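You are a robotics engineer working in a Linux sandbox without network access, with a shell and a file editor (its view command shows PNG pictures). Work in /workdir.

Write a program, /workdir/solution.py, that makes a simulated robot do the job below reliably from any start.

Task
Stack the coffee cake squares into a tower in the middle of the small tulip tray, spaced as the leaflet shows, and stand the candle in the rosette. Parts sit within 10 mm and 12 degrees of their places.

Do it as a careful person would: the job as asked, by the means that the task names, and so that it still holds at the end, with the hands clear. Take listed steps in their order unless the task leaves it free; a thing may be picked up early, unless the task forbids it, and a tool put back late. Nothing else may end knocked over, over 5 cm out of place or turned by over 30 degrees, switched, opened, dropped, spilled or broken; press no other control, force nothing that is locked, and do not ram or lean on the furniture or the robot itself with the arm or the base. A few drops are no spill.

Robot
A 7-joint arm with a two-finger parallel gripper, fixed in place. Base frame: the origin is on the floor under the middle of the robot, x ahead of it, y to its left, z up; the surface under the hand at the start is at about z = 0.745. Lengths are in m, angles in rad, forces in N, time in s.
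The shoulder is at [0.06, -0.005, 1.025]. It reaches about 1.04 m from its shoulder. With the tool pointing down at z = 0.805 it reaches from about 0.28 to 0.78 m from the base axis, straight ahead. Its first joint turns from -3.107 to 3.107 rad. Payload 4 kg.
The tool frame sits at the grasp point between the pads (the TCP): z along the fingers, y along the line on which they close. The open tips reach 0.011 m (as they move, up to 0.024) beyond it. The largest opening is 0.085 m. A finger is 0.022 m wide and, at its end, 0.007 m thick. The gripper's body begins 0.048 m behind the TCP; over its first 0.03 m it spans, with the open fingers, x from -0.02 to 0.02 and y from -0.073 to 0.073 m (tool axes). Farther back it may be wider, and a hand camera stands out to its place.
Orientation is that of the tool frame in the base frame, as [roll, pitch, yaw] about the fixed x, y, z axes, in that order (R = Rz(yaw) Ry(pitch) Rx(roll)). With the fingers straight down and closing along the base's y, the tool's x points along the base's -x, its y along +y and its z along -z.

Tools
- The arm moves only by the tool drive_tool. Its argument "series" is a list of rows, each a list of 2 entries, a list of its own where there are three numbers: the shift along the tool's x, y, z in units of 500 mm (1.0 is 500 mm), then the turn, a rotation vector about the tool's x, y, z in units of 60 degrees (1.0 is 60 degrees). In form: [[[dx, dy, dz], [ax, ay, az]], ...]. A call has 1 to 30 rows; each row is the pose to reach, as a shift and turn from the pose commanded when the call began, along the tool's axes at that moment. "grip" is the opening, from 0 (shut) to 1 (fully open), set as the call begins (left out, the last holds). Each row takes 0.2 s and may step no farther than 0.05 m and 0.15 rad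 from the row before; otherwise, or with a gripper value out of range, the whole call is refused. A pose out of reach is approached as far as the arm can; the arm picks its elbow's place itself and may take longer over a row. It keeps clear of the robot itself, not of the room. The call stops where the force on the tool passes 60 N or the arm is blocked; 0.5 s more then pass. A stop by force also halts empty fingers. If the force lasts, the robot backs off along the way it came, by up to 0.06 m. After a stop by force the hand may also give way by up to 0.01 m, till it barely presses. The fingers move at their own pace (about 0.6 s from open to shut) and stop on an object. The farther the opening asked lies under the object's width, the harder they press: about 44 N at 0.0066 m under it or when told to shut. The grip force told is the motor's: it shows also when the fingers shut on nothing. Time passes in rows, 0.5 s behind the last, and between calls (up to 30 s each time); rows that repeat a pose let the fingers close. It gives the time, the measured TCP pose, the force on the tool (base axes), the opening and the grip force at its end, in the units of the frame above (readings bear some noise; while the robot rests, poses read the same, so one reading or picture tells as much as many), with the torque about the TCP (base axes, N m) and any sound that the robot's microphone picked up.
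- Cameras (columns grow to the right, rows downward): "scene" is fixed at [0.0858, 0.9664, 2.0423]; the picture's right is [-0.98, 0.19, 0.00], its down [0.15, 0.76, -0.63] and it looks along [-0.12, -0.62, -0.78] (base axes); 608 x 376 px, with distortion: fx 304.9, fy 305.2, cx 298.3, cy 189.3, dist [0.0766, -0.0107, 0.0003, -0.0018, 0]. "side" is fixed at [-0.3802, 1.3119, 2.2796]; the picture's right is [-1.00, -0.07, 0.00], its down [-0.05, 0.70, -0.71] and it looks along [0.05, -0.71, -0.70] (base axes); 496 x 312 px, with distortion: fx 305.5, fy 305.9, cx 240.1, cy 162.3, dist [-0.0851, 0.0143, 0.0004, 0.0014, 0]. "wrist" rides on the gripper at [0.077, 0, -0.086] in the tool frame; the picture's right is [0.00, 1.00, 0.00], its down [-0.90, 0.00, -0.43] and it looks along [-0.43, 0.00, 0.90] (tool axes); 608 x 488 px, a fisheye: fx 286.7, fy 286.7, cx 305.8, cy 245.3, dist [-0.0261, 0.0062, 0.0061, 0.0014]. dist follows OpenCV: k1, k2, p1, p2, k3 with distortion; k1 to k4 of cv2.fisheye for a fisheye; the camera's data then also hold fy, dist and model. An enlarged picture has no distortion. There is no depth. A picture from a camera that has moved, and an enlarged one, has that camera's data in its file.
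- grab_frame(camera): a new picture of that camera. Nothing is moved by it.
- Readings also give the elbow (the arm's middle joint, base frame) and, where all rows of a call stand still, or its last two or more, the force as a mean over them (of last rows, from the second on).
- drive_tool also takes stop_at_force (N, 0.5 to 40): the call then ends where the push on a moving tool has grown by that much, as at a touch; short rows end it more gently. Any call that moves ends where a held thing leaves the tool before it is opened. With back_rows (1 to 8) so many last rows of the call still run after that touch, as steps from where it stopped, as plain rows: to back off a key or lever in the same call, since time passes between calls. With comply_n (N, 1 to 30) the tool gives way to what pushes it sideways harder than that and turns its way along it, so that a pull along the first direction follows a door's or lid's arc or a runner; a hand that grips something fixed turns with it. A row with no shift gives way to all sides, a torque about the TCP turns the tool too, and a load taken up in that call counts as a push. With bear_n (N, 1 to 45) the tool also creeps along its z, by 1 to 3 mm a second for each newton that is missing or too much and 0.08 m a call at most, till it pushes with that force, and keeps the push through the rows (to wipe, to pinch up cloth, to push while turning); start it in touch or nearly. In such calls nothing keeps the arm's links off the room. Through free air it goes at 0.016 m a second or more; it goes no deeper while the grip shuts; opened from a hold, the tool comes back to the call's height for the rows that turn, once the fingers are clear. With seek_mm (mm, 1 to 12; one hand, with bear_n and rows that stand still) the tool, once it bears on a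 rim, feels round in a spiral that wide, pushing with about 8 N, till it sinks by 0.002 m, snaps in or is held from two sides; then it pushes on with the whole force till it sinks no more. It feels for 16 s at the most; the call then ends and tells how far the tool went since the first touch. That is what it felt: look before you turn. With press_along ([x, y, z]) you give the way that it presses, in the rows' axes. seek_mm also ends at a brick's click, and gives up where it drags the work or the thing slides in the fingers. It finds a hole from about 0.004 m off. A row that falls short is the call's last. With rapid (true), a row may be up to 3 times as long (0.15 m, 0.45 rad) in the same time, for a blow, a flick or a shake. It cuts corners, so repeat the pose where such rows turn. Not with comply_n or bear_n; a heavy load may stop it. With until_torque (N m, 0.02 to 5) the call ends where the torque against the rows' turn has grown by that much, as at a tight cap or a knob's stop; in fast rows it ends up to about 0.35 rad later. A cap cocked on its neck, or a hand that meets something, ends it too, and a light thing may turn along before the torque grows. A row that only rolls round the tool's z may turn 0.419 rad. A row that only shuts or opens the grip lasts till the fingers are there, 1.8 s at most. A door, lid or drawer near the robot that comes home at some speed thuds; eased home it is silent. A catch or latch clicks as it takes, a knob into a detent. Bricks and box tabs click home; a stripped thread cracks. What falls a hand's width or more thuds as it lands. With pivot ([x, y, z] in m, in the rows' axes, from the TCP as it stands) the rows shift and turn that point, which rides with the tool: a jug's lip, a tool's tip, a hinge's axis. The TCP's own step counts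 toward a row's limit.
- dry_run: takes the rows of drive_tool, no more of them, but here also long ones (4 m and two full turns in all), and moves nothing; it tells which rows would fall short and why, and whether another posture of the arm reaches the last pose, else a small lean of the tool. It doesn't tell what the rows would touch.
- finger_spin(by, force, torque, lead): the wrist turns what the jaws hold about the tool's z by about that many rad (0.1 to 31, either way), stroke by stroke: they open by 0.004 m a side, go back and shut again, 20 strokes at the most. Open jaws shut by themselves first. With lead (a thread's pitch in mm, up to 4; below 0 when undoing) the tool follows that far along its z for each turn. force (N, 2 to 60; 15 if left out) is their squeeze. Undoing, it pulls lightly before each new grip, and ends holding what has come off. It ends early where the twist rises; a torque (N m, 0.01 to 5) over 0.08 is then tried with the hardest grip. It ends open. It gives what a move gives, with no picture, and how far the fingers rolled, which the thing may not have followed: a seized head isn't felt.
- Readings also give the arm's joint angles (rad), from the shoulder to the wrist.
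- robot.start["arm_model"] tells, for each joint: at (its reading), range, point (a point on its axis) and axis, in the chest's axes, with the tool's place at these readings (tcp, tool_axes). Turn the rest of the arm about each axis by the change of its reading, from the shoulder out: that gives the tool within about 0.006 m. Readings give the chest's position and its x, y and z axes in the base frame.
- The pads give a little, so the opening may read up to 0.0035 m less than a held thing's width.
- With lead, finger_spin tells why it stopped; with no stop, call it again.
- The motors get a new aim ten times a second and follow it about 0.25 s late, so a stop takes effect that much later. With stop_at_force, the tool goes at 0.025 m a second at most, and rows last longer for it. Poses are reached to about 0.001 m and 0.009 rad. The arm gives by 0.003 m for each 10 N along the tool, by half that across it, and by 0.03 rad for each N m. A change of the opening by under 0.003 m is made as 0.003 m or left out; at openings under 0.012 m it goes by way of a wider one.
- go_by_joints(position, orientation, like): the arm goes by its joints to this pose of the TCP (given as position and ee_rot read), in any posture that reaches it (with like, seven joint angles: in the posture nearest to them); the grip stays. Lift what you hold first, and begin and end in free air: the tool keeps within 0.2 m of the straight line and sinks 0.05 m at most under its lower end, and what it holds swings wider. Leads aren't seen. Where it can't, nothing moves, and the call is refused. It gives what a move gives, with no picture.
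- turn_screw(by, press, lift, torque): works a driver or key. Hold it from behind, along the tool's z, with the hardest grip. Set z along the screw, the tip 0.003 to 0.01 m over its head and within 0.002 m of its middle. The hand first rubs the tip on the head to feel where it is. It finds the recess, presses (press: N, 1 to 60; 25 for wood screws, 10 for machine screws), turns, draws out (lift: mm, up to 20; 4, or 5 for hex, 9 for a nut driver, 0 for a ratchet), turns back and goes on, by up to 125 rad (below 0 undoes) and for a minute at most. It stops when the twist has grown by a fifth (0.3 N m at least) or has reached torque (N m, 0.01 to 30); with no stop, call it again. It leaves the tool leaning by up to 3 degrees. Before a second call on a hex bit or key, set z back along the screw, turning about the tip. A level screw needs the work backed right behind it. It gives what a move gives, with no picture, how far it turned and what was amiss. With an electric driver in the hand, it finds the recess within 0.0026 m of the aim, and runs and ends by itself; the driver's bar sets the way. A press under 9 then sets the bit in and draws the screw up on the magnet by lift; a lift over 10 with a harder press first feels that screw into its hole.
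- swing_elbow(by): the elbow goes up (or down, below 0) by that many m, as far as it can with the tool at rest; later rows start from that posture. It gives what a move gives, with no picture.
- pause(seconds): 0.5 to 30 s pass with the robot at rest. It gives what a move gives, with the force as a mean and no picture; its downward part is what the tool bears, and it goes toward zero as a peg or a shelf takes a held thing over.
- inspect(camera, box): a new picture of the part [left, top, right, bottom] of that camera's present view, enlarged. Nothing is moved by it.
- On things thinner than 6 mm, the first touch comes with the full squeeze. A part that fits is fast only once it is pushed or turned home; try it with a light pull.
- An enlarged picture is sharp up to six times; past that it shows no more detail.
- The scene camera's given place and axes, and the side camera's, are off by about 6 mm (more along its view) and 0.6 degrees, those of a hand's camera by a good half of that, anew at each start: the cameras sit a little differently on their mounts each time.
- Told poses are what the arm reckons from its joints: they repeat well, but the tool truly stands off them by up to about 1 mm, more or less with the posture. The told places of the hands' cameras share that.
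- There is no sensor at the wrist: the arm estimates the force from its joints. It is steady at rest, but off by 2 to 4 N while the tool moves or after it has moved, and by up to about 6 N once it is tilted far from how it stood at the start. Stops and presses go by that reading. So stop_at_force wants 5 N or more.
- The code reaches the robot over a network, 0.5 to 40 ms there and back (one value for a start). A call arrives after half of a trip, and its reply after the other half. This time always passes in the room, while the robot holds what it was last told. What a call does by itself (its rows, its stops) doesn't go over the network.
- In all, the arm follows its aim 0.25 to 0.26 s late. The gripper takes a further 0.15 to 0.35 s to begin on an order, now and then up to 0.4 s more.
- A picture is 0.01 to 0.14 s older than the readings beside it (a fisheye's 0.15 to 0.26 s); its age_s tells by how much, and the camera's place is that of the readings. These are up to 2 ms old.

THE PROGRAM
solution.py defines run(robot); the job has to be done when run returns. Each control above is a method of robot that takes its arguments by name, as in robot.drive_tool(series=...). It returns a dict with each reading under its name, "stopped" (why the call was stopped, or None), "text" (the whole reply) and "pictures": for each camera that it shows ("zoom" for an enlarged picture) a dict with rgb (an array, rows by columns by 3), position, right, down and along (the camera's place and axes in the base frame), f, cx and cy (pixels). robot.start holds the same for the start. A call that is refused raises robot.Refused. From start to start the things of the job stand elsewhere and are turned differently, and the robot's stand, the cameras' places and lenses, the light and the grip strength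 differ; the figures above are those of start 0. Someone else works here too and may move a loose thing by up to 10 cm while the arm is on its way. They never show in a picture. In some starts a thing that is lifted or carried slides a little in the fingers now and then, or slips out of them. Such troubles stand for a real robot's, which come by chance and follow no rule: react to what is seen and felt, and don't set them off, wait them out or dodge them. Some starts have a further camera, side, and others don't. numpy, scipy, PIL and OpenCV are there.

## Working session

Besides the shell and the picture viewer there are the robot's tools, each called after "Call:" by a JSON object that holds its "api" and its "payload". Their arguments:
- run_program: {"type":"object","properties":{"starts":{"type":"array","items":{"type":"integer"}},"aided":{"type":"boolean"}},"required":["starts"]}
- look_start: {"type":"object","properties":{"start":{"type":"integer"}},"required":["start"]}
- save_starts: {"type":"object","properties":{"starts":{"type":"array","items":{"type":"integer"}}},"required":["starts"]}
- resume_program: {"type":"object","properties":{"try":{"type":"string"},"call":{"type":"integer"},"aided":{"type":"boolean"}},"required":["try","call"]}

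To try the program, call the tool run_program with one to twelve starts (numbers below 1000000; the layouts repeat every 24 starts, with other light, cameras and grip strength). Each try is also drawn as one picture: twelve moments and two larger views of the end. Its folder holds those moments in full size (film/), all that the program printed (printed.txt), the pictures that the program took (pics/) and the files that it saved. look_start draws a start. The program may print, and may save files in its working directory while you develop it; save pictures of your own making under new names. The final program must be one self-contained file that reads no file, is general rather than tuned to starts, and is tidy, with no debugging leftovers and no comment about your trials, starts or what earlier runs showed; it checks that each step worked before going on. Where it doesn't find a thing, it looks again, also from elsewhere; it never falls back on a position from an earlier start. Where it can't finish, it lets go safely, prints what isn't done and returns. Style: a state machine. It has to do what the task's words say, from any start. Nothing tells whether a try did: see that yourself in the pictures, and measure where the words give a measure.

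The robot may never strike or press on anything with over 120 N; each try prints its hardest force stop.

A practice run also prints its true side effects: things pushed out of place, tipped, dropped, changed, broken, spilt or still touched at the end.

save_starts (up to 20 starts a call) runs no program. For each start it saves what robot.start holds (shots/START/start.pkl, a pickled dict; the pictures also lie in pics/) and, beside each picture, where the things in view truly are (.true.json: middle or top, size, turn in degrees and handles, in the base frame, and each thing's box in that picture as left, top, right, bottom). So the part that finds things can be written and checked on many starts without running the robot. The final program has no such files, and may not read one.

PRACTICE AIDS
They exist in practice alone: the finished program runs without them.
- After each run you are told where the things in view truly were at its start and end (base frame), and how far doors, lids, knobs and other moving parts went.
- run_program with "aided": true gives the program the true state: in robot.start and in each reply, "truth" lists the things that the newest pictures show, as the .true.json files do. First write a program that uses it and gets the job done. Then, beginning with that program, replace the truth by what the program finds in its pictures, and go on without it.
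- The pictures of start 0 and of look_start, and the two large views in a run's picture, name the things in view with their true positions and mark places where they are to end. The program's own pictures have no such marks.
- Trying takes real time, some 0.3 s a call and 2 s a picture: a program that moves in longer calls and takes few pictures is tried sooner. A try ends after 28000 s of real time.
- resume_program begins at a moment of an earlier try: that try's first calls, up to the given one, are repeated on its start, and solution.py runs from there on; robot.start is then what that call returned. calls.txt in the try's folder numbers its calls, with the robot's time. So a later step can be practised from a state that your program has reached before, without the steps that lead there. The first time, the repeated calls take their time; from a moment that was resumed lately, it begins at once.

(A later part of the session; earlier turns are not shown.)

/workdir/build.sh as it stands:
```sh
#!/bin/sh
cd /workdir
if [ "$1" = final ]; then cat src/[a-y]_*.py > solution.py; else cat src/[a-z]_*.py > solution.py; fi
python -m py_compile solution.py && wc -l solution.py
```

```bash
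cd /workdir && rm -rf src_bak7 && cp -r src src_bak7 && ./build.sh final && awk 'length>120' solution.py; grep -n -i "debug\|trial\|start [0-9]\|open(\|pickle\|truth" solution.py; python -m pyflakes solution.py 2>&1 | head; cat meas044.py | cut -c1-200 | head -40; md5sum solution.py
```

```text
1671 solution.py
python3.13: No module named pyflakes
import numpy as np
# order: choc, white, white, white, choc, choc, white, choc, choc, 4 x coffee, rosette ; (x, y, turn), mm
K = "c w w w c c w c c f f f f r".split()
D = {
5028: ((595,-63,-89), "660 -126 -89;659 -62 -179;596 -129 -89;530 -63 -179;532 -129 -89;529 -1 -179;594 2 -89;595 -63 -89;657 2 -89;626 -30 91;627 -94 -89;561 -32 -178;563 -95 -89;595 -64 -89", (595,-
5029: ((580,-60,-90), "644 -124 -90;645 -59 -180;579 -127 -90;513 -59 -180;516 -125 -90;515 3 -180;579 5 -90;579 -61 -90;643 3 -90;611 -92 -90;547 -93 -90;547 -27 -89;612 -28 -180;579 -61 180", (582,-
5030: ((580,-60,-90), "643 -123 -1;645 -58 -180;579 -126 -90;513 -59 -180;516 -125 -90;515 3 180;579 6 -90;579 -59 -91;643 4 -90;611 -91 -90;548 -92 -90;546 -29 1;612 -26 -179;579 -60 -90", (581,-59))
5031: ((541,-84,6), "539 -85 -84;531 -19 -83;606 -75 -173;546 -150 -83;595 -13 -174;484 -155 97;476 -91 -84;610 -141 -173;470 -26 -174;567 -49 -83;576 -111 -174;512 -122 -83;504 -57 -84;537 -84 -84", 
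5032: ((580,-60,-90), "643 -124 -91;646 -58 -90;578 -125 -90;515 -59 -90;514 -123 -90;515 5 -180;580 7 -90;578 -60 -90;643 4 -90;610 -91 0;612 -27 91;547 -26 -91;547 -91 -90;578 -59 91", (581,-57)),
5033: ((584,27,-88), "583 26 -88;580 93 -88;585 -39 -88;518 22 2;644 93 -88;516 89 2;650 28 2;522 -40 -87;649 -35 -88;552 -7 -87;615 58 2;549 60 92;616 -5 -88;583 26 -88", (586,26)),
5034: ((580,40,-90), "578 41 -90;577 -25 180;578 108 -90;641 40 -90;514 -23 -90;514 105 0;512 39 -1;642 104 -90;641 -24 -90;545 9 -90;611 70 -1;546 75 90;610 8 -90;578 40 -90", (581,41)),
5035: ((590,-63,-89), "654 -127 -89;656 -62 -179;590 -130 -89;524 -64 -89;527 -128 -89;524 -1 -179;588 3 -89;589 -63 -90;653 1 -89;622 -95 -90;558 -96 -90;558 -30 -90;621 -30 -179;590 -64 -89", (589,-
5036: ((598,-65,-91), "663 -4 -1;533 -63 178;599 0 -91;661 -67 -91;535 1 -91;661 -131 -91;596 -132 -91;598 -65 -92;533 -128 -91;565 -33 -91;629 -34 -92;629 -101 -91;565 -95 -91;598 -65 -91", (601,-66)
5037: ((580,-17,-90), "514 -81 0;646 -16 179;578 -84 -90;514 -16 -91;644 -82 -90;515 46 180;579 48 -89;579 -18 -90;643 46 -90;610 -49 -90;548 -50 -91;548 16 -90;612 14 89;579 -18 -90", (577,-16)),
5038: ((590,-59,-87), "656 -120 -87;587 7 -87;525 -61 92;653 -56 -87;529 -126 -87;522 2 -177;592 -125 94;590 -60 -87;650 8 -87;623 -89 -87;559 -92 -87;556 -26 -87;620 -24 -177;590 -59 -86", (587,-57))
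5039: ((594,40,-90), "593 40 -90;594 107 -90;593 -25 -90;660 40 0;530 -24 -89;529 104 1;528 39 0;658 104 -90;658 -24 -90;626 71 0;562 9 90;559 72 0;625 9 -90;594 42 -90", (592,39)),
}
P = 64
S = {"c": [(0,0)]+[(a*P,b*P) for a in (-1,1) for b in (-1,1)], "w": [(P,0),(-P,0),(0,P),(0,-P)],
     "f": [(a*P/2,b*P/2) for a in (-1,1) for b in (-1,1)], "r": [(0,0)]}
for s,(t,txt,c) in D.items():
    a=np.radians(t[2]); R=np.array([[np.cos(a),np.sin(a)],[-np.sin(a),np.cos(a)]])
    used=set(); d=[]; an=[]
    for k,row in zip(K,txt.split(";")):
        x,y,r=map(float,row.split()); p=R@[x-t[0],y-t[1]]
        e=np.linalg.norm(np.array(S[k])-p,axis=1); used.add((k,int(e.argmin()))); d.append(e.min()); an.append(abs((r-t[2]+45)%90-45))
    print(s,"places filled",len(used),"worst mm %.1f"%max(d),"worst deg %.0f"%max(an),"candle mm %.1f"%np.hypot(c[0]-t[0],c[1]-t[1]))
133c912b3dd6d02c8ca215d348ee0ba1  solution.py
```

Call:
{"api": "run_program", "payload": {"starts": [5040,5041,5042,5043,5044,5045,5046,5047,5048,5049,5050,5051]}}

```text
start 5040: the program ran to its end; ended at 627 s after 472 calls; force stops 0; side effects: none; picture: runs/049_start5040/film.png
truly, at the start (base frame, m): small tulip tray middle [0.587, -0.058, 0.761], turned -89.0 degrees; chocolate-topped cake square middle [0.655, -0.284, 0.773], turned -88.0 degrees; white-iced cake square middle [0.495, -0.366, 0.773], turned -94.0 degrees; white-iced cake square middle [0.655, 0.164, 0.773], turned -91.0 degrees; white-iced cake square middle [0.495, -0.284, 0.773], turned -83.0 degrees; chocolate-topped cake square middle [0.575, -0.366, 0.773], turned -84.0 degrees; chocolate-topped cake square middle [0.735, -0.284, 0.773], turned -85.0 degrees; white-iced cake square middle [0.495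, 0.164, 0.773], turned -91.0 degrees; chocolate-topped cake square middle [0.575, 0.246, 0.773], turned -90.0 degrees; chocolate-topped cake square middle [0.655, -0.366, 0.773], turned -88.0 degrees; coffee-iced cake square middle [0.575, 0.164, 0.773], turned -96.0 degrees; coffee-iced cake square middle [0.495, 0.246, 0.773], turned -89.0 degrees; coffee-iced cake square middle [0.735, 0.246, 0.773], turned -93.0 degrees; coffee-iced cake square middle [0.575, -0.284, 0.773], turned -85.0 degrees; rosette cake square middle [0.655, 0.246, 0.78], turned -96.0 degrees; birthday candle middle [0.735, -0.366, 0.798], turned -90.0 degrees
truly, at the end (base frame, m): small tulip tray middle [0.587, -0.058, 0.761], turned -89.0 degrees; chocolate-topped cake square middle [0.652, -0.121, 0.767], turned -90.0 degrees; white-iced cake square middle [0.653, -0.055, 0.767], turned -179.0 degrees; white-iced cake square middle [0.588, -0.124, 0.767], turned -89.0 degrees; white-iced cake square middle [0.521, -0.058, 0.767], turned -179.0 degrees; chocolate-topped cake square middle [0.523, -0.123, 0.767], turned -89.0 degrees; chocolate-topped cake square middle [0.52, 0.005, 0.767], turned -179.0 degrees; white-iced cake square middle [0.584, 0.008, 0.767], turned -89.0 degrees; chocolate-topped cake square middle [0.586, -0.058, 0.767], turned -89.0 degrees; chocolate-topped cake square middle [0.648, 0.007, 0.767], turned -89.0 degrees; coffee-iced cake square middle [0.618, -0.089, 0.803], turned -89.0 degrees; coffee-iced cake square middle [0.554, -0.091, 0.803], turned -89.0 degrees; coffee-iced cake square middle [0.553, -0.025, 0.803], turned -88.0 degrees; coffee-iced cake square middle [0.618, -0.023, 0.803], turned -179.0 degrees; rosette cake square middle [0.585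, -0.059, 0.846], turned -89.0 degrees; birthday candle middle [0.583, -0.062, 0.896], turned 119.0 degrees
Done: the tower stands and the candle is in the rosette.

start 5041: the program ran to its end; ended at 636 s after 473 calls; force stops 0; side effects: none; picture: runs/049_start5041/film.png
truly, at the start (base frame, m): small tulip tray middle [0.59, -0.061, 0.761], turned -94.0 degrees; chocolate-topped cake square middle [0.65, -0.288, 0.773], turned -86.0 degrees; white-iced cake square middle [0.493, -0.374, 0.773], turned -92.0 degrees; white-iced cake square middle [0.655, 0.164, 0.773], turned -91.0 degrees; white-iced cake square middle [0.49, -0.292, 0.773], turned -82.0 degrees; chocolate-topped cake square middle [0.573, -0.372, 0.773], turned -83.0 degrees; chocolate-topped cake square middle [0.73, -0.286, 0.773], turned -84.0 degrees; white-iced cake square middle [0.495, 0.164, 0.773], turned -91.0 degrees; chocolate-topped cake square middle [0.575, 0.246, 0.773], turned -90.0 degrees; chocolate-topped cake square middle [0.653, -0.37, 0.773], turned -86.0 degrees; coffee-iced cake square middle [0.575, 0.164, 0.773], turned -96.0 degrees; coffee-iced cake square middle [0.495, 0.246, 0.773], turned -89.0 degrees; coffee-iced cake square middle [0.735, 0.246, 0.773], turned -93.0 degrees; coffee-iced cake square middle [0.57, -0.29, 0.773], turned -83.0 degrees; rosette cake square middle [0.655, 0.246, 0.78], turned -96.0 degrees; birthday candle middle [0.733, -0.368, 0.798], turned -88.0 degrees
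truly, at the end (base frame, m): small tulip tray middle [0.59, -0.061, 0.761], turned -94.0 degrees; chocolate-topped cake square middle [0.529, 0.007, 0.767], turned -94.0 degrees; white-iced cake square middle [0.583, -0.127, 0.767], turned -94.0 degrees; white-iced cake square middle [0.594, 0.004, 0.767], turned -94.0 degrees; white-iced cake square middle [0.524, -0.055, 0.767], turned 175.0 degrees; chocolate-topped cake square middle [0.657, -0.003, 0.767], turned -94.0 degrees; chocolate-topped cake square middle [0.648, -0.131, 0.767], turned -95.0 degrees; white-iced cake square middle [0.655, -0.066, 0.767], turned 85.0 degrees; chocolate-topped cake square middle [0.588, -0.061, 0.767], turned -94.0 degrees; chocolate-topped cake square middle [0.52, -0.121, 0.767], turned -94.0 degrees; coffee-iced cake square middle [0.559, -0.028, 0.803], turned -95.0 degrees; coffee-iced cake square middle [0.623, -0.032, 0.803], turned -94.0 degrees; coffee-iced cake square middle [0.618, -0.098, 0.803], turned -94.0 degrees; coffee-iced cake square middle [0.555, -0.09, 0.803], turned 175.0 degrees; rosette cake square middle [0.587, -0.064, 0.846], turned -94.0 degrees; birthday candle middle [0.588, -0.062, 0.897], turned -156.0 degrees
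Done: the tower stands and the candle is in the rosette.

start 5042: the program ran to its end; ended at 642 s after 481 calls; force stops 0; side effects: none; picture: runs/049_start5042/film.png
truly, at the start (base frame, m): small tulip tray middle [0.594, -0.061, 0.761], turned -94.0 degrees; chocolate-topped cake square middle [0.652, -0.29, 0.773], turned -89.0 degrees; white-iced cake square middle [0.49, -0.37, 0.773], turned -95.0 degrees; white-iced cake square middle [0.655, 0.164, 0.773], turned -91.0 degrees; white-iced cake square middle [0.492, -0.288, 0.773], turned -84.0 degrees; chocolate-topped cake square middle [0.57, -0.371, 0.773], turned -85.0 degrees; chocolate-topped cake square middle [0.732, -0.291, 0.773], turned -86.0 degrees; white-iced cake square middle [0.495, 0.164, 0.773], turned -92.0 degrees; chocolate-topped cake square middle [0.575, 0.246, 0.773], turned -90.0 degrees; chocolate-topped cake square middle [0.65, -0.372, 0.773], turned -88.0 degrees; coffee-iced cake square middle [0.575, 0.164, 0.773], turned -96.0 degrees; coffee-iced cake square middle [0.495, 0.246, 0.773], turned -89.0 degrees; coffee-iced cake square middle [0.735, 0.246, 0.773], turned -93.0 degrees; coffee-iced cake square middle [0.572, -0.289, 0.773], turned -86.0 degrees; rosette cake square middle [0.655, 0.246, 0.78], turned -96.0 degrees; birthday candle middle [0.73, -0.373, 0.798], turned -91.0 degrees
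truly, at the end (base frame, m): small tulip tray middle [0.594, -0.061, 0.761], turned -94.0 degrees; chocolate-topped cake square middle [0.534, 0.007, 0.767], turned -94.0 degrees; white-iced cake square middle [0.588, -0.127, 0.767], turned -94.0 degrees; white-iced cake square middle [0.598, 0.004, 0.767], turned -93.0 degrees; white-iced cake square middle [0.529, -0.058, 0.767], turned -93.0 degrees; chocolate-topped cake square middle [0.661, -0.002, 0.767], turned -94.0 degrees; chocolate-topped cake square middle [0.653, -0.13, 0.767], turned -94.0 degrees; white-iced cake square middle [0.66, -0.065, 0.767], turned 86.0 degrees; chocolate-topped cake square middle [0.593, -0.061, 0.767], turned -94.0 degrees; chocolate-topped cake square middle [0.525, -0.121, 0.767], turned -94.0 degrees; coffee-iced cake square middle [0.562, -0.027, 0.803], turned -94.0 degrees; coffee-iced cake square middle [0.626, -0.031, 0.803], turned -94.0 degrees; coffee-iced cake square middle [0.623, -0.098, 0.803], turned -93.0 degrees; coffee-iced cake square middle [0.559, -0.09, 0.803], turned 176.0 degrees; rosette cake square middle [0.593, -0.062, 0.846], turned -93.0 degrees; birthday candle middle [0.594, -0.065, 0.896], turned 85.0 degrees
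Done: the tower stands and the candle is in the rosette.

start 5043: the program ran to its end; ended at 670 s after 504 calls; force stops 0; side effects: none; picture: runs/049_start5043/film.png
truly, at the start (base frame, m): small tulip tray middle [0.576, 0.036, 0.761], turned -87.0 degrees; chocolate-topped cake square middle [0.652, -0.191, 0.773], turned -88.0 degrees; white-iced cake square middle [0.492, -0.273, 0.773], turned -94.0 degrees; white-iced cake square middle [0.649, 0.263, 0.773], turned -93.0 degrees; white-iced cake square middle [0.492, -0.191, 0.773], turned -83.0 degrees; chocolate-topped cake square middle [0.572, -0.273, 0.773], turned -84.0 degrees; chocolate-topped cake square middle [0.732, -0.191, 0.773], turned -85.0 degrees; white-iced cake square middle [0.489, 0.269, 0.773], turned -94.0 degrees; chocolate-topped cake square middle [0.572, 0.348, 0.773], turned -92.0 degrees; chocolate-topped cake square middle [0.652, -0.273, 0.773], turned -88.0 degrees; coffee-iced cake square middle [0.569, 0.266, 0.773], turned -99.0 degrees; coffee-iced cake square middle [0.492, 0.351, 0.773], turned -92.0 degrees; coffee-iced cake square middle [0.732, 0.341, 0.773], turned -96.0 degrees; coffee-iced cake square middle [0.572, -0.191, 0.773], turned -85.0 degrees; rosette cake square middle [0.652, 0.345, 0.78], turned -98.0 degrees; birthday candle middle [0.732, -0.273, 0.798], turned -90.0 degrees
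truly, at the end (base frame, m): small tulip tray middle [0.576, 0.036, 0.761], turned -87.0 degrees; chocolate-topped cake square middle [0.575, 0.036, 0.767], turned -87.0 degrees; white-iced cake square middle [0.572, 0.101, 0.767], turned -87.0 degrees; white-iced cake square middle [0.578, -0.03, 0.767], turned -87.0 degrees; white-iced cake square middle [0.641, 0.039, 0.767], turned 2.0 degrees; chocolate-topped cake square middle [0.515, -0.031, 0.767], turned -87.0 degrees; chocolate-topped cake square middle [0.508, 0.096, 0.767], turned 3.0 degrees; white-iced cake square middle [0.51, 0.031, 0.767], turned 3.0 degrees; chocolate-topped cake square middle [0.636, 0.104, 0.767], turned -87.0 degrees; chocolate-topped cake square middle [0.643, -0.024, 0.767], turned -87.0 degrees; coffee-iced cake square middle [0.606, 0.069, 0.803], turned -87.0 degrees; coffee-iced cake square middle [0.545, 0.003, 0.803], turned -87.0 degrees; coffee-iced cake square middle [0.54, 0.066, 0.803], turned -177.0 degrees; coffee-iced cake square middle [0.608, 0.006, 0.803], turned -87.0 degrees; rosette cake square middle [0.577, 0.036, 0.846], turned -87.0 degrees; birthday candle middle [0.578, 0.036, 0.897], turned 155.0 degrees
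grip: the coffee square slipped out of the fingers
Done: the tower stands and the candle is in the rosette.

start 5044: the program ran to its end; ended at 657 s after 481 calls; force stops 0; side effects: none; picture: runs/049_start5044/film.png
truly, at the start (base frame, m): small tulip tray middle [0.578, -0.061, 0.761], turned -88.0 degrees; chocolate-topped cake square middle [0.655, -0.284, 0.773], turned -88.0 degrees; white-iced cake square middle [0.495, -0.366, 0.773], turned -94.0 degrees; white-iced cake square middle [0.655, 0.164, 0.773], turned -91.0 degrees; white-iced cake square middle [0.495, -0.284, 0.773], turned -83.0 degrees; chocolate-topped cake square middle [0.575, -0.366, 0.773], turned -84.0 degrees; chocolate-topped cake square middle [0.735, -0.284, 0.773], turned -85.0 degrees; white-iced cake square middle [0.495, 0.164, 0.773], turned -91.0 degrees; chocolate-topped cake square middle [0.575, 0.246, 0.773], turned -90.0 degrees; chocolate-topped cake square middle [0.655, -0.366, 0.773], turned -88.0 degrees; coffee-iced cake square middle [0.575, 0.164, 0.773], turned -96.0 degrees; coffee-iced cake square middle [0.495, 0.246, 0.773], turned -89.0 degrees; coffee-iced cake square middle [0.735, 0.246, 0.773], turned -93.0 degrees; coffee-iced cake square middle [0.575, -0.284, 0.773], turned -85.0 degrees; rosette cake square middle [0.648, 0.268, 0.78], turned 157.0 degrees; birthday candle middle [0.735, -0.366, 0.798], turned -90.0 degrees
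truly, at the end (base frame, m): small tulip tray middle [0.578, -0.061, 0.761], turned -88.0 degrees; chocolate-topped cake square middle [0.645, -0.123, 0.767], turned -88.0 degrees; white-iced cake square middle [0.645, -0.058, 0.767], turned -178.0 degrees; white-iced cake square middle [0.58, -0.127, 0.767], turned -88.0 degrees; white-iced cake square middle [0.513, -0.063, 0.767], turned -178.0 degrees; chocolate-topped cake square middle [0.517, -0.127, 0.767], turned 1.0 degrees; chocolate-topped cake square middle [0.642, 0.005, 0.767], turned -88.0 degrees; white-iced cake square middle [0.577, 0.005, 0.767], turned -88.0 degrees; chocolate-topped cake square middle [0.578, -0.061, 0.767], turned -89.0 degrees; chocolate-topped cake square middle [0.512, 0.001, 0.767], turned -178.0 degrees; coffee-iced cake square middle [0.611, -0.092, 0.803], turned -89.0 degrees; coffee-iced cake square middle [0.546, -0.094, 0.803], turned -88.0 degrees; coffee-iced cake square middle [0.545, -0.029, 0.803], turned -88.0 degrees; coffee-iced cake square middle [0.609, -0.028, 0.803], turned -179.0 degrees; rosette cake square middle [0.577, -0.061, 0.846], turned 91.0 degrees; birthday candle middle [0.574, -0.06, 0.896], turned 114.0 degrees
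approach: the coffee square nearby is not where it was expected
Done: the tower stands and the candle is in the rosette.

start 5045: the program ran to its end; ended at 611 s after 464 calls; force stops 0; side effects: none; picture: runs/049_start5045/film.png
truly, at the start (base frame, m): small tulip tray middle [0.581, -0.06, 0.761], turned -93.0 degrees; chocolate-topped cake square middle [0.653, -0.296, 0.773], turned -92.0 degrees; white-iced cake square middle [0.488, -0.367, 0.773], turned -97.0 degrees; white-iced cake square middle [0.655, 0.164, 0.773], turned -91.0 degrees; white-iced cake square middle [0.493, -0.285, 0.773], turned -87.0 degrees; chocolate-topped cake square middle [0.568, -0.372, 0.773], turned -88.0 degrees; chocolate-topped cake square middle [0.733, -0.301, 0.773], turned -89.0 degrees; white-iced cake square middle [0.495, 0.164, 0.773], turned -92.0 degrees; chocolate-topped cake square middle [0.579, 0.23, 0.773], turned 88.0 degrees; chocolate-topped cake square middle [0.648, -0.378, 0.773], turned -91.0 degrees; coffee-iced cake square middle [0.575, 0.164, 0.773], turned -96.0 degrees; coffee-iced cake square middle [0.495, 0.246, 0.773], turned -89.0 degrees; coffee-iced cake square middle [0.735, 0.246, 0.773], turned -93.0 degrees; coffee-iced cake square middle [0.573, -0.291, 0.773], turned -88.0 degrees; rosette cake square middle [0.655, 0.246, 0.78], turned -96.0 degrees; birthday candle middle [0.727, -0.383, 0.798], turned -94.0 degrees
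truly, at the end (base frame, m): small tulip tray middle [0.581, -0.06, 0.761], turned -93.0 degrees; chocolate-topped cake square middle [0.58, -0.06, 0.767], turned -93.0 degrees; white-iced cake square middle [0.516, -0.056, 0.767], turned 177.0 degrees; white-iced cake square middle [0.584, 0.006, 0.767], turned -93.0 degrees; white-iced cake square middle [0.646, -0.062, 0.767], turned 177.0 degrees; chocolate-topped cake square middle [0.519, 0.007, 0.767], turned -93.0 degrees; chocolate-topped cake square middle [0.641, -0.127, 0.767], turned -93.0 degrees; white-iced cake square middle [0.576, -0.126, 0.767], turned -93.0 degrees; chocolate-topped cake square middle [0.513, -0.12, 0.767], turned -3.0 degrees; chocolate-topped cake square middle [0.647, 0.0, 0.767], turned -93.0 degrees; coffee-iced cake square middle [0.549, -0.026, 0.803], turned -92.0 degrees; coffee-iced cake square middle [0.612, -0.029, 0.803], turned -93.0 degrees; coffee-iced cake square middle [0.61, -0.094, 0.803], turned -92.0 degrees; coffee-iced cake square middle [0.548, -0.089, 0.803], turned 177.0 degrees; rosette cake square middle [0.579, -0.059, 0.846], turned -92.0 degrees; birthday candle middle [0.58, -0.058, 0.897], turned 112.0 degrees
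Done: the tower stands and the candle is in the rosette.

start 5046: the program ran to its end; ended at 633 s after 472 calls; force stops 0; side effects: none; picture: runs/049_start5046/film.png
truly, at the start (base frame, m): small tulip tray middle [0.586, -0.061, 0.761], turned -90.0 degrees; chocolate-topped cake square middle [0.655, -0.284, 0.773], turned -88.0 degrees; white-iced cake square middle [0.495, -0.366, 0.773], turned -94.0 degrees; white-iced cake square middle [0.655, 0.164, 0.773], turned -91.0 degrees; white-iced cake square middle [0.495, -0.284, 0.773], turned -83.0 degrees; chocolate-topped cake square middle [0.575, -0.366, 0.773], turned -84.0 degrees; chocolate-topped cake square middle [0.735, -0.284, 0.773], turned -85.0 degrees; white-iced cake square middle [0.495, 0.164, 0.773], turned -91.0 degrees; chocolate-topped cake square middle [0.575, 0.246, 0.773], turned -90.0 degrees; chocolate-topped cake square middle [0.655, -0.366, 0.773], turned -88.0 degrees; coffee-iced cake square middle [0.575, 0.164, 0.773], turned -96.0 degrees; coffee-iced cake square middle [0.495, 0.246, 0.773], turned -89.0 degrees; coffee-iced cake square middle [0.735, 0.246, 0.773], turned -93.0 degrees; coffee-iced cake square middle [0.575, -0.284, 0.773], turned -85.0 degrees; rosette cake square middle [0.655, 0.246, 0.78], turned -96.0 degrees; birthday candle middle [0.735, -0.366, 0.798], turned -90.0 degrees
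truly, at the end (base frame, m): small tulip tray middle [0.586, -0.061, 0.761], turned -90.0 degrees; chocolate-topped cake square middle [0.649, -0.124, 0.767], turned -91.0 degrees; white-iced cake square middle [0.651, -0.06, 0.767], turned 180.0 degrees; white-iced cake square middle [0.585, -0.126, 0.767], turned -91.0 degrees; white-iced cake square middle [0.52, -0.059, 0.767], turned 180.0 degrees; chocolate-topped cake square middle [0.521, -0.124, 0.767], turned -90.0 degrees; chocolate-topped cake square middle [0.521, 0.004, 0.767], turned 90.0 degrees; white-iced cake square middle [0.585, 0.006, 0.767], turned -90.0 degrees; chocolate-topped cake square middle [0.585, -0.06, 0.767], turned -90.0 degrees; chocolate-topped cake square middle [0.65, 0.003, 0.767], turned -90.0 degrees; coffee-iced cake square middle [0.618, -0.093, 0.803], turned -91.0 degrees; coffee-iced cake square middle [0.552, -0.092, 0.803], turned -90.0 degrees; coffee-iced cake square middle [0.554, -0.026, 0.803], turned -90.0 degrees; coffee-iced cake square middle [0.618, -0.029, 0.803], turned 180.0 degrees; rosette cake square middle [0.584, -0.061, 0.846], turned -91.0 degrees; birthday candle middle [0.587, -0.059, 0.896], turned 121.0 degrees
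Done: the tower stands and the candle is in the rosette.

start 5047: the program ran to its end; ended at 625 s after 474 calls; force stops 0; side effects: none; picture: runs/049_start5047/film.png
truly, at the start (base frame, m): small tulip tray middle [0.58, 0.04, 0.761], turned -90.0 degrees; chocolate-topped cake square middle [0.655, -0.184, 0.773], turned -88.0 degrees; white-iced cake square middle [0.532, -0.355, 0.763], turned 63.0 degrees; white-iced cake square middle [0.648, 0.267, 0.773], turned -93.0 degrees; white-iced cake square middle [0.495, -0.184, 0.773], turned -83.0 degrees; chocolate-topped cake square middle [0.575, -0.266, 0.773], turned -84.0 degrees; chocolate-topped cake square middle [0.735, -0.184, 0.773], turned -85.0 degrees; white-iced cake square middle [0.502, 0.267, 0.773], turned 88.0 degrees; chocolate-topped cake square middle [0.578, 0.357, 0.773], turned -86.0 degrees; chocolate-topped cake square middle [0.655, -0.266, 0.773], turned -88.0 degrees; coffee-iced cake square middle [0.568, 0.27, 0.773], turned -98.0 degrees; coffee-iced cake square middle [0.491, 0.355, 0.773], turned -91.0 degrees; coffee-iced cake square middle [0.731, 0.346, 0.773], turned -95.0 degrees; coffee-iced cake square middle [0.575, -0.184, 0.773], turned -85.0 degrees; rosette cake square middle [0.651, 0.349, 0.78], turned -98.0 degrees; birthday candle middle [0.735, -0.266, 0.798], turned -90.0 degrees
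truly, at the end (base frame, m): small tulip tray middle [0.58, 0.04, 0.761], turned -90.0 degrees; chocolate-topped cake square middle [0.579, 0.04, 0.767], turned -90.0 degrees; white-iced cake square middle [0.579, -0.026, 0.767], turned 90.0 degrees; white-iced cake square middle [0.579, 0.107, 0.767], turned -90.0 degrees; white-iced cake square middle [0.646, 0.039, 0.767], turned -1.0 degrees; chocolate-topped cake square middle [0.643, 0.104, 0.767], turned -90.0 degrees; chocolate-topped cake square middle [0.516, 0.104, 0.767], turned 0.0 degrees; white-iced cake square middle [0.514, 0.039, 0.767], turned 179.0 degrees; chocolate-topped cake square middle [0.515, -0.023, 0.767], turned -90.0 degrees; chocolate-topped cake square middle [0.643, -0.024, 0.767], turned -90.0 degrees; coffee-iced cake square middle [0.547, 0.008, 0.803], turned -90.0 degrees; coffee-iced cake square middle [0.612, 0.071, 0.803], turned 0.0 degrees; coffee-iced cake square middle [0.546, 0.071, 0.803], turned 0.0 degrees; coffee-iced cake square middle [0.611, 0.008, 0.803], turned -90.0 degrees; rosette cake square middle [0.578, 0.04, 0.846], turned -90.0 degrees; birthday candle middle [0.58, 0.041, 0.897], turned 157.0 degrees
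Done: the tower stands and the candle is in the rosette.

start 5048: the program ran to its end; ended at 677 s after 507 calls; force stops 0; side effects: none; picture: runs/049_start5048/film.png
truly, at the start (base frame, m): small tulip tray middle [0.599, -0.111, 0.761], turned -90.0 degrees; chocolate-topped cake square middle [0.648, -0.337, 0.773], turned -90.0 degrees; white-iced cake square middle [0.485, -0.414, 0.773], turned -96.0 degrees; white-iced cake square middle [0.655, 0.114, 0.773], turned -91.0 degrees; white-iced cake square middle [0.488, -0.332, 0.773], turned -85.0 degrees; chocolate-topped cake square middle [0.565, -0.417, 0.773], turned -86.0 degrees; chocolate-topped cake square middle [0.728, -0.34, 0.773], turned -87.0 degrees; white-iced cake square middle [0.495, 0.114, 0.773], turned -92.0 degrees; chocolate-topped cake square middle [0.575, 0.196, 0.773], turned -90.0 degrees; chocolate-topped cake square middle [0.645, -0.419, 0.773], turned -89.0 degrees; coffee-iced cake square middle [0.575, 0.114, 0.773], turned -96.0 degrees; coffee-iced cake square middle [0.495, 0.196, 0.773], turned -89.0 degrees; coffee-iced cake square middle [0.735, 0.196, 0.773], turned -93.0 degrees; coffee-iced cake square middle [0.568, -0.335, 0.773], turned -87.0 degrees; rosette cake square middle [0.655, 0.196, 0.78], turned -96.0 degrees; birthday candle middle [0.725, -0.422, 0.798], turned -92.0 degrees
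truly, at the end (base frame, m): small tulip tray middle [0.599, -0.111, 0.761], turned -90.0 degrees; chocolate-topped cake square middle [0.534, -0.175, 0.767], turned -90.0 degrees; white-iced cake square middle [0.661, -0.111, 0.767], turned -90.0 degrees; white-iced cake square middle [0.597, -0.177, 0.767], turned -90.0 degrees; white-iced cake square middle [0.532, -0.11, 0.767], turned 180.0 degrees; chocolate-topped cake square middle [0.663, -0.175, 0.767], turned -90.0 degrees; chocolate-topped cake square middle [0.534, -0.047, 0.767], turned 90.0 degrees; white-iced cake square middle [0.598, -0.045, 0.767], turned -90.0 degrees; chocolate-topped cake square middle [0.598, -0.111, 0.767], turned -90.0 degrees; chocolate-topped cake square middle [0.662, -0.046, 0.767], turned -91.0 degrees; coffee-iced cake square middle [0.63, -0.142, 0.803], turned -90.0 degrees; coffee-iced cake square middle [0.567, -0.143, 0.803], turned -90.0 degrees; coffee-iced cake square middle [0.567, -0.077, 0.803], turned -89.0 degrees; coffee-iced cake square middle [0.63, -0.078, 0.803], turned 180.0 degrees; rosette cake square middle [0.598, -0.11, 0.846], turned -90.0 degrees; birthday candle middle [0.601, -0.111, 0.896], turned 87.0 degrees
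approach: the rosette square is not where it was expected
Done: the tower stands and the candle is in the rosette.

start 5049: the program ran to its end; ended at 705 s after 502 calls; force stops 0; side effects: none; picture: runs/049_start5049/film.png
truly, at the start (base frame, m): small tulip tray middle [0.596, 0.143, 0.761], turned -92.0 degrees; chocolate-topped cake square middle [0.655, -0.084, 0.773], turned -88.0 degrees; white-iced cake square middle [0.495, -0.194, 0.773], turned 33.0 degrees; white-iced cake square middle [0.655, 0.364, 0.773], turned -91.0 degrees; white-iced cake square middle [0.495, -0.084, 0.773], turned -83.0 degrees; chocolate-topped cake square middle [0.575, -0.166, 0.773], turned -84.0 degrees; chocolate-topped cake square middle [0.735, -0.084, 0.773], turned -85.0 degrees; white-iced cake square middle [0.495, 0.364, 0.773], turned -91.0 degrees; chocolate-topped cake square middle [0.575, 0.446, 0.773], turned -90.0 degrees; chocolate-topped cake square middle [0.655, -0.166, 0.773], turned -88.0 degrees; coffee-iced cake square middle [0.575, 0.364, 0.773], turned -96.0 degrees; coffee-iced cake square middle [0.495, 0.446, 0.773], turned -89.0 degrees; coffee-iced cake square middle [0.735, 0.446, 0.773], turned -93.0 degrees; coffee-iced cake square middle [0.575, -0.084, 0.773], turned -85.0 degrees; rosette cake square middle [0.655, 0.446, 0.78], turned -96.0 degrees; birthday candle middle [0.735, -0.166, 0.798], turned -90.0 degrees
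truly, at the end (base frame, m): small tulip tray middle [0.596, 0.143, 0.761], turned -92.0 degrees; chocolate-topped cake square middle [0.595, 0.143, 0.767], turned -92.0 degrees; white-iced cake square middle [0.593, 0.077, 0.767], turned 88.0 degrees; white-iced cake square middle [0.663, 0.139, 0.767], turned -2.0 degrees; white-iced cake square middle [0.597, 0.209, 0.767], turned -92.0 degrees; chocolate-topped cake square middle [0.534, 0.209, 0.767], turned -91.0 degrees; chocolate-topped cake square middle [0.529, 0.08, 0.767], turned -2.0 degrees; white-iced cake square middle [0.532, 0.144, 0.767], turned 178.0 degrees; chocolate-topped cake square middle [0.661, 0.204, 0.767], turned -92.0 degrees; chocolate-topped cake square middle [0.658, 0.077, 0.767], turned -2.0 degrees; coffee-iced cake square middle [0.628, 0.173, 0.803], turned -92.0 degrees; coffee-iced cake square middle [0.563, 0.11, 0.803], turned -2.0 degrees; coffee-iced cake square middle [0.629, 0.11, 0.803], turned -2.0 degrees; coffee-iced cake square middle [0.564, 0.176, 0.803], turned -92.0 degrees; rosette cake square middle [0.596, 0.142, 0.846], turned -91.0 degrees; birthday candle middle [0.595, 0.143, 0.897], turned 61.0 degrees
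grip: the chocolate square slipped out of the fingers
approach: the coffee square is not where it was expected
Done: the tower stands and the candle is in the rosette.

start 5050: the program ran to its end; ended at 647 s after 477 calls; force stops 0; side effects: none; picture: runs/049_start5050/film.png
truly, at the start (base frame, m): small tulip tray middle [0.543, -0.048, 0.761], turned -18.0 degrees; chocolate-topped cake square middle [0.651, -0.298, 0.773], turned -90.0 degrees; white-iced cake square middle [0.488, -0.375, 0.773], turned -96.0 degrees; white-iced cake square middle [0.655, 0.164, 0.773], turned -91.0 degrees; white-iced cake square middle [0.491, -0.293, 0.773], turned -85.0 degrees; chocolate-topped cake square middle [0.568, -0.378, 0.773], turned -86.0 degrees; chocolate-topped cake square middle [0.73, -0.301, 0.773], turned -87.0 degrees; white-iced cake square middle [0.495, 0.164, 0.773], turned -91.0 degrees; chocolate-topped cake square middle [0.575, 0.246, 0.773], turned -90.0 degrees; chocolate-topped cake square middle [0.648, -0.38, 0.773], turned -90.0 degrees; coffee-iced cake square middle [0.575, 0.164, 0.773], turned -96.0 degrees; coffee-iced cake square middle [0.495, 0.246, 0.773], turned -89.0 degrees; coffee-iced cake square middle [0.735, 0.246, 0.773], turned -93.0 degrees; coffee-iced cake square middle [0.571, -0.296, 0.773], turned -87.0 degrees; rosette cake square middle [0.655, 0.246, 0.78], turned -96.0 degrees; birthday candle middle [0.728, -0.383, 0.798], turned -92.0 degrees
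truly, at the end (base frame, m): small tulip tray middle [0.543, -0.048, 0.761], turned -18.0 degrees; chocolate-topped cake square middle [0.622, -0.005, 0.767], turned -107.0 degrees; white-iced cake square middle [0.561, 0.016, 0.767], turned -106.0 degrees; white-iced cake square middle [0.606, -0.07, 0.767], turned -17.0 degrees; white-iced cake square middle [0.523, -0.111, 0.767], turned -107.0 degrees; chocolate-topped cake square middle [0.585, -0.127, 0.767], turned -107.0 degrees; chocolate-topped cake square middle [0.462, -0.092, 0.767], turned -108.0 degrees; white-iced cake square middle [0.479, -0.03, 0.767], turned -18.0 degrees; chocolate-topped cake square middle [0.543, -0.047, 0.767], turned -107.0 degrees; chocolate-topped cake square middle [0.5, 0.031, 0.767], turned -18.0 degrees; coffee-iced cake square middle [0.582, -0.026, 0.803], turned -108.0 degrees; coffee-iced cake square middle [0.564, -0.089, 0.803], turned -18.0 degrees; coffee-iced cake square middle [0.5, -0.069, 0.803], turned -18.0 degrees; coffee-iced cake square middle [0.52, -0.008, 0.803], turned -106.0 degrees; rosette cake square middle [0.541, -0.046, 0.846], turned -108.0 degrees; birthday candle middle [0.544, -0.046, 0.896], turned 88.0 degrees
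Done: the tower stands and the candle is in the rosette.

start 5051: the program ran to its end; ended at 634 s after 460 calls; force stops 0; side effects: none; picture: runs/049_start5051/film.png
truly, at the start (base frame, m): small tulip tray middle [0.591, -0.057, 0.761], turned -88.0 degrees; chocolate-topped cake square middle [0.655, -0.284, 0.773], turned -88.0 degrees; white-iced cake square middle [0.538, -0.453, 0.763], turned -112.0 degrees; white-iced cake square middle [0.655, 0.164, 0.773], turned -91.0 degrees; white-iced cake square middle [0.495, -0.284, 0.773], turned -83.0 degrees; chocolate-topped cake square middle [0.575, -0.366, 0.773], turned -84.0 degrees; chocolate-topped cake square middle [0.735, -0.284, 0.773], turned -85.0 degrees; white-iced cake square middle [0.495, 0.164, 0.773], turned -91.0 degrees; chocolate-topped cake square middle [0.575, 0.246, 0.773], turned -90.0 degrees; chocolate-topped cake square middle [0.655, -0.366, 0.773], turned -88.0 degrees; coffee-iced cake square middle [0.575, 0.164, 0.773], turned -96.0 degrees; coffee-iced cake square middle [0.495, 0.246, 0.773], turned -89.0 degrees; coffee-iced cake square middle [0.735, 0.246, 0.773], turned -93.0 degrees; coffee-iced cake square middle [0.575, -0.284, 0.773], turned -85.0 degrees; rosette cake square middle [0.655, 0.246, 0.78], turned -96.0 degrees; birthday candle middle [0.735, -0.366, 0.798], turned -90.0 degrees
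truly, at the end (base frame, m): small tulip tray middle [0.591, -0.057, 0.761], turned -88.0 degrees; chocolate-topped cake square middle [0.656, -0.119, 0.767], turned -88.0 degrees; white-iced cake square middle [0.592, -0.124, 0.767], turned -88.0 degrees; white-iced cake square middle [0.524, -0.058, 0.767], turned 92.0 degrees; white-iced cake square middle [0.657, -0.054, 0.767], turned -178.0 degrees; chocolate-topped cake square middle [0.528, -0.123, 0.767], turned -88.0 degrees; chocolate-topped cake square middle [0.523, 0.005, 0.767], turned -178.0 degrees; white-iced cake square middle [0.587, 0.009, 0.767], turned -88.0 degrees; chocolate-topped cake square middle [0.589, -0.057, 0.767], turned -89.0 degrees; chocolate-topped cake square middle [0.652, 0.008, 0.767], turned -88.0 degrees; coffee-iced cake square middle [0.622, -0.089, 0.803], turned -89.0 degrees; coffee-iced cake square middle [0.559, -0.091, 0.803], turned -88.0 degrees; coffee-iced cake square middle [0.558, -0.025, 0.803], turned -88.0 degrees; coffee-iced cake square middle [0.622, -0.024, 0.803], turned -178.0 degrees; rosette cake square middle [0.59, -0.058, 0.846], turned -87.0 degrees; birthday candle middle [0.591, -0.057, 0.897], turned 126.0 degrees
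Done: the tower stands and the candle is in the rosette.
```

```bash
cd /workdir && md5sum solution.py && ls runs/049_start5040 runs/049_start5040/film && cat > meas049.py <<'E'
import numpy as np
K = "c w w w c c w c c f f f f r".split()
D = {
5040: ((587,-58,-89), "652 -121 -90;653 -55 -179;588 -124 -89;521 -58 -179;523 -123 -89;520 5 -179;584 8 -89;586 -58 -89;648 7 -89;618 -89 -89;554 -91 -89;553 -25 -88;618 -23 -179;585 -59 -89", (583,-62)),
5041: ((590,-61,-94), "529 7 -94;583 -127 -94;594 4 -94;524 -55 175;657 -3 -94;648 -131 -95;655 -66 85;588 -61 -94;520 -121 -94;559 -28 -95;623 -32 -94;618 -98 -94;555 -90 175;587 -64 -94", (588,-62)),
5042: ((594,-61,-94), "534 7 -94;588 -127 -94;598 4 -93;529 -58 -93;661 -2 -94;653 -130 -94;660 -65 86;593 -61 -94;525 -121 -94;562 -27 -94;626 -31 -94;623 -98 -93;559 -90 176;593 -62 -93", (594,-65)),
5043: ((576,36,-87), "575 36 -87;572 101 -87;578 -30 -87;641 39 2;515 -31 -87;508 96 3;510 31 3;636 104 -87;643 -24 -87;606 69 -87;545 3 -87;540 66 -177;608 6 -87;577 36 -87", (578,36)),
5044: ((578,-61,-88), "645 -123 -88;645 -58 -178;580 -127 -88;513 -63 -178;517 -127 1;642 5 -88;577 5 -88;578 -61 -89;512 1 -178;611 -92 -89;546 -94 -88;545 -29 -88;609 -28 -179;577 -61 91", (574,-60)),
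5045: ((581,-60,-93), "580 -60 -93;516 -56 177;584 6 -93;646 -62 177;519 7 -93;641 -127 -93;576 -126 -93;513 -120 -3;647 0 -93;549 -26 -92;612 -29 -93;610 -94 -92;548 -89 177;579 -59 -92", (580,-58)),
5046: ((586,-61,-90), "649 -124 -91;651 -60 180;585 -126 -91;520 -59 180;521 -124 -90;521 4 90;585 6 -90;585 -60 -90;650 3 -90;618 -93 -91;552 -92 -90;554 -26 -90;618 -29 180;584 -61 -91", (587,-59)),
5047: ((580,40,-90), "579 40 -90;579 -26 90;579 107 -90;646 39 -1;643 104 -90;516 104 0;514 39 179;515 -23 -90;643 -24 -90;547 8 -90;612 71 0;546 71 0;611 8 -90;578 40 -90", (580,41)),
5048: ((599,-111,-90), "534 -175 -90;661 -111 -90;597 -177 -90;532 -110 180;663 -175 -90;534 -47 90;598 -45 -90;598 -111 -90;662 -46 -91;630 -142 -90;567 -143 -90;567 -77 -89;630 -78 180;598 -110 -90", (601,-111)),
5049: ((596,143,-92), "595 143 -92;593 77 88;663 139 -2;597 209 -92;534 209 -91;529 80 -2;532 144 178;661 204 -92;658 77 -2;628 173 -92;563 110 -2;629 110 -2;564 176 -92;596 142 -91", (595,143)),
5050: ((543,-48,-18), "622 -5 -107;561 16 -106;606 -70 -17;523 -111 -107;585 -127 -107;462 -92 -108;479 -30 -18;543 -47 -107;500 31 -18;582 -26 -108;564 -89 -18;500 -69 -18;520 -8 -106;541 -46 -108", (544,-46)),
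5051: ((591,-57,-88), "656 -119 -88;592 -124 -88;524 -58 92;657 -54 -178;528 -123 -88;523 5 -178;587 9 -88;589 -57 -89;652 8 -88;622 -89 -89;559 -91 -88;558 -25 -88;622 -24 -178;590 -58 -87", (591,-57)),
}
E
sed -n '/^P = 64/,$p' meas044.py >> meas049.py && python meas049.py
```

```text
133c912b3dd6d02c8ca215d348ee0ba1  solution.py
runs/049_start5040:
calls.txt
film
film.png
pics
printed.txt
solution.py

runs/049_start5040/film:
00_0s.png
01_30s.png
02_57s.png
03_94s.png
04_120s.png
05_152s.png
06_191s.png
07_239s.png
08_301s.png
09_419s.png
10_517s.png
11_627s.png
5040 places filled 14 worst mm 2.8 worst deg 1 candle mm 5.7
5041 places filled 14 worst mm 4.2 worst deg 1 candle mm 2.2
5042 places filled 14 worst mm 2.9 worst deg 1 candle mm 4.0
5043 places filled 14 worst mm 2.7 worst deg 1 candle mm 2.0
5044 places filled 14 worst mm 3.1 worst deg 1 candle mm 4.1
5045 places filled 14 worst mm 2.7 worst deg 1 candle mm 2.2
5046 places filled 14 worst mm 3.2 worst deg 1 candle mm 2.2
5047 places filled 14 worst mm 3.2 worst deg 1 candle mm 1.0
5048 places filled 14 worst mm 3.2 worst deg 1 candle mm 2.0
5049 places filled 14 worst mm 3.5 worst deg 1 candle mm 1.0
5050 places filled 14 worst mm 3.6 worst deg 2 candle mm 2.2
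5051 places filled 14 worst mm 3.3 worst deg 1 candle mm 0.0
```

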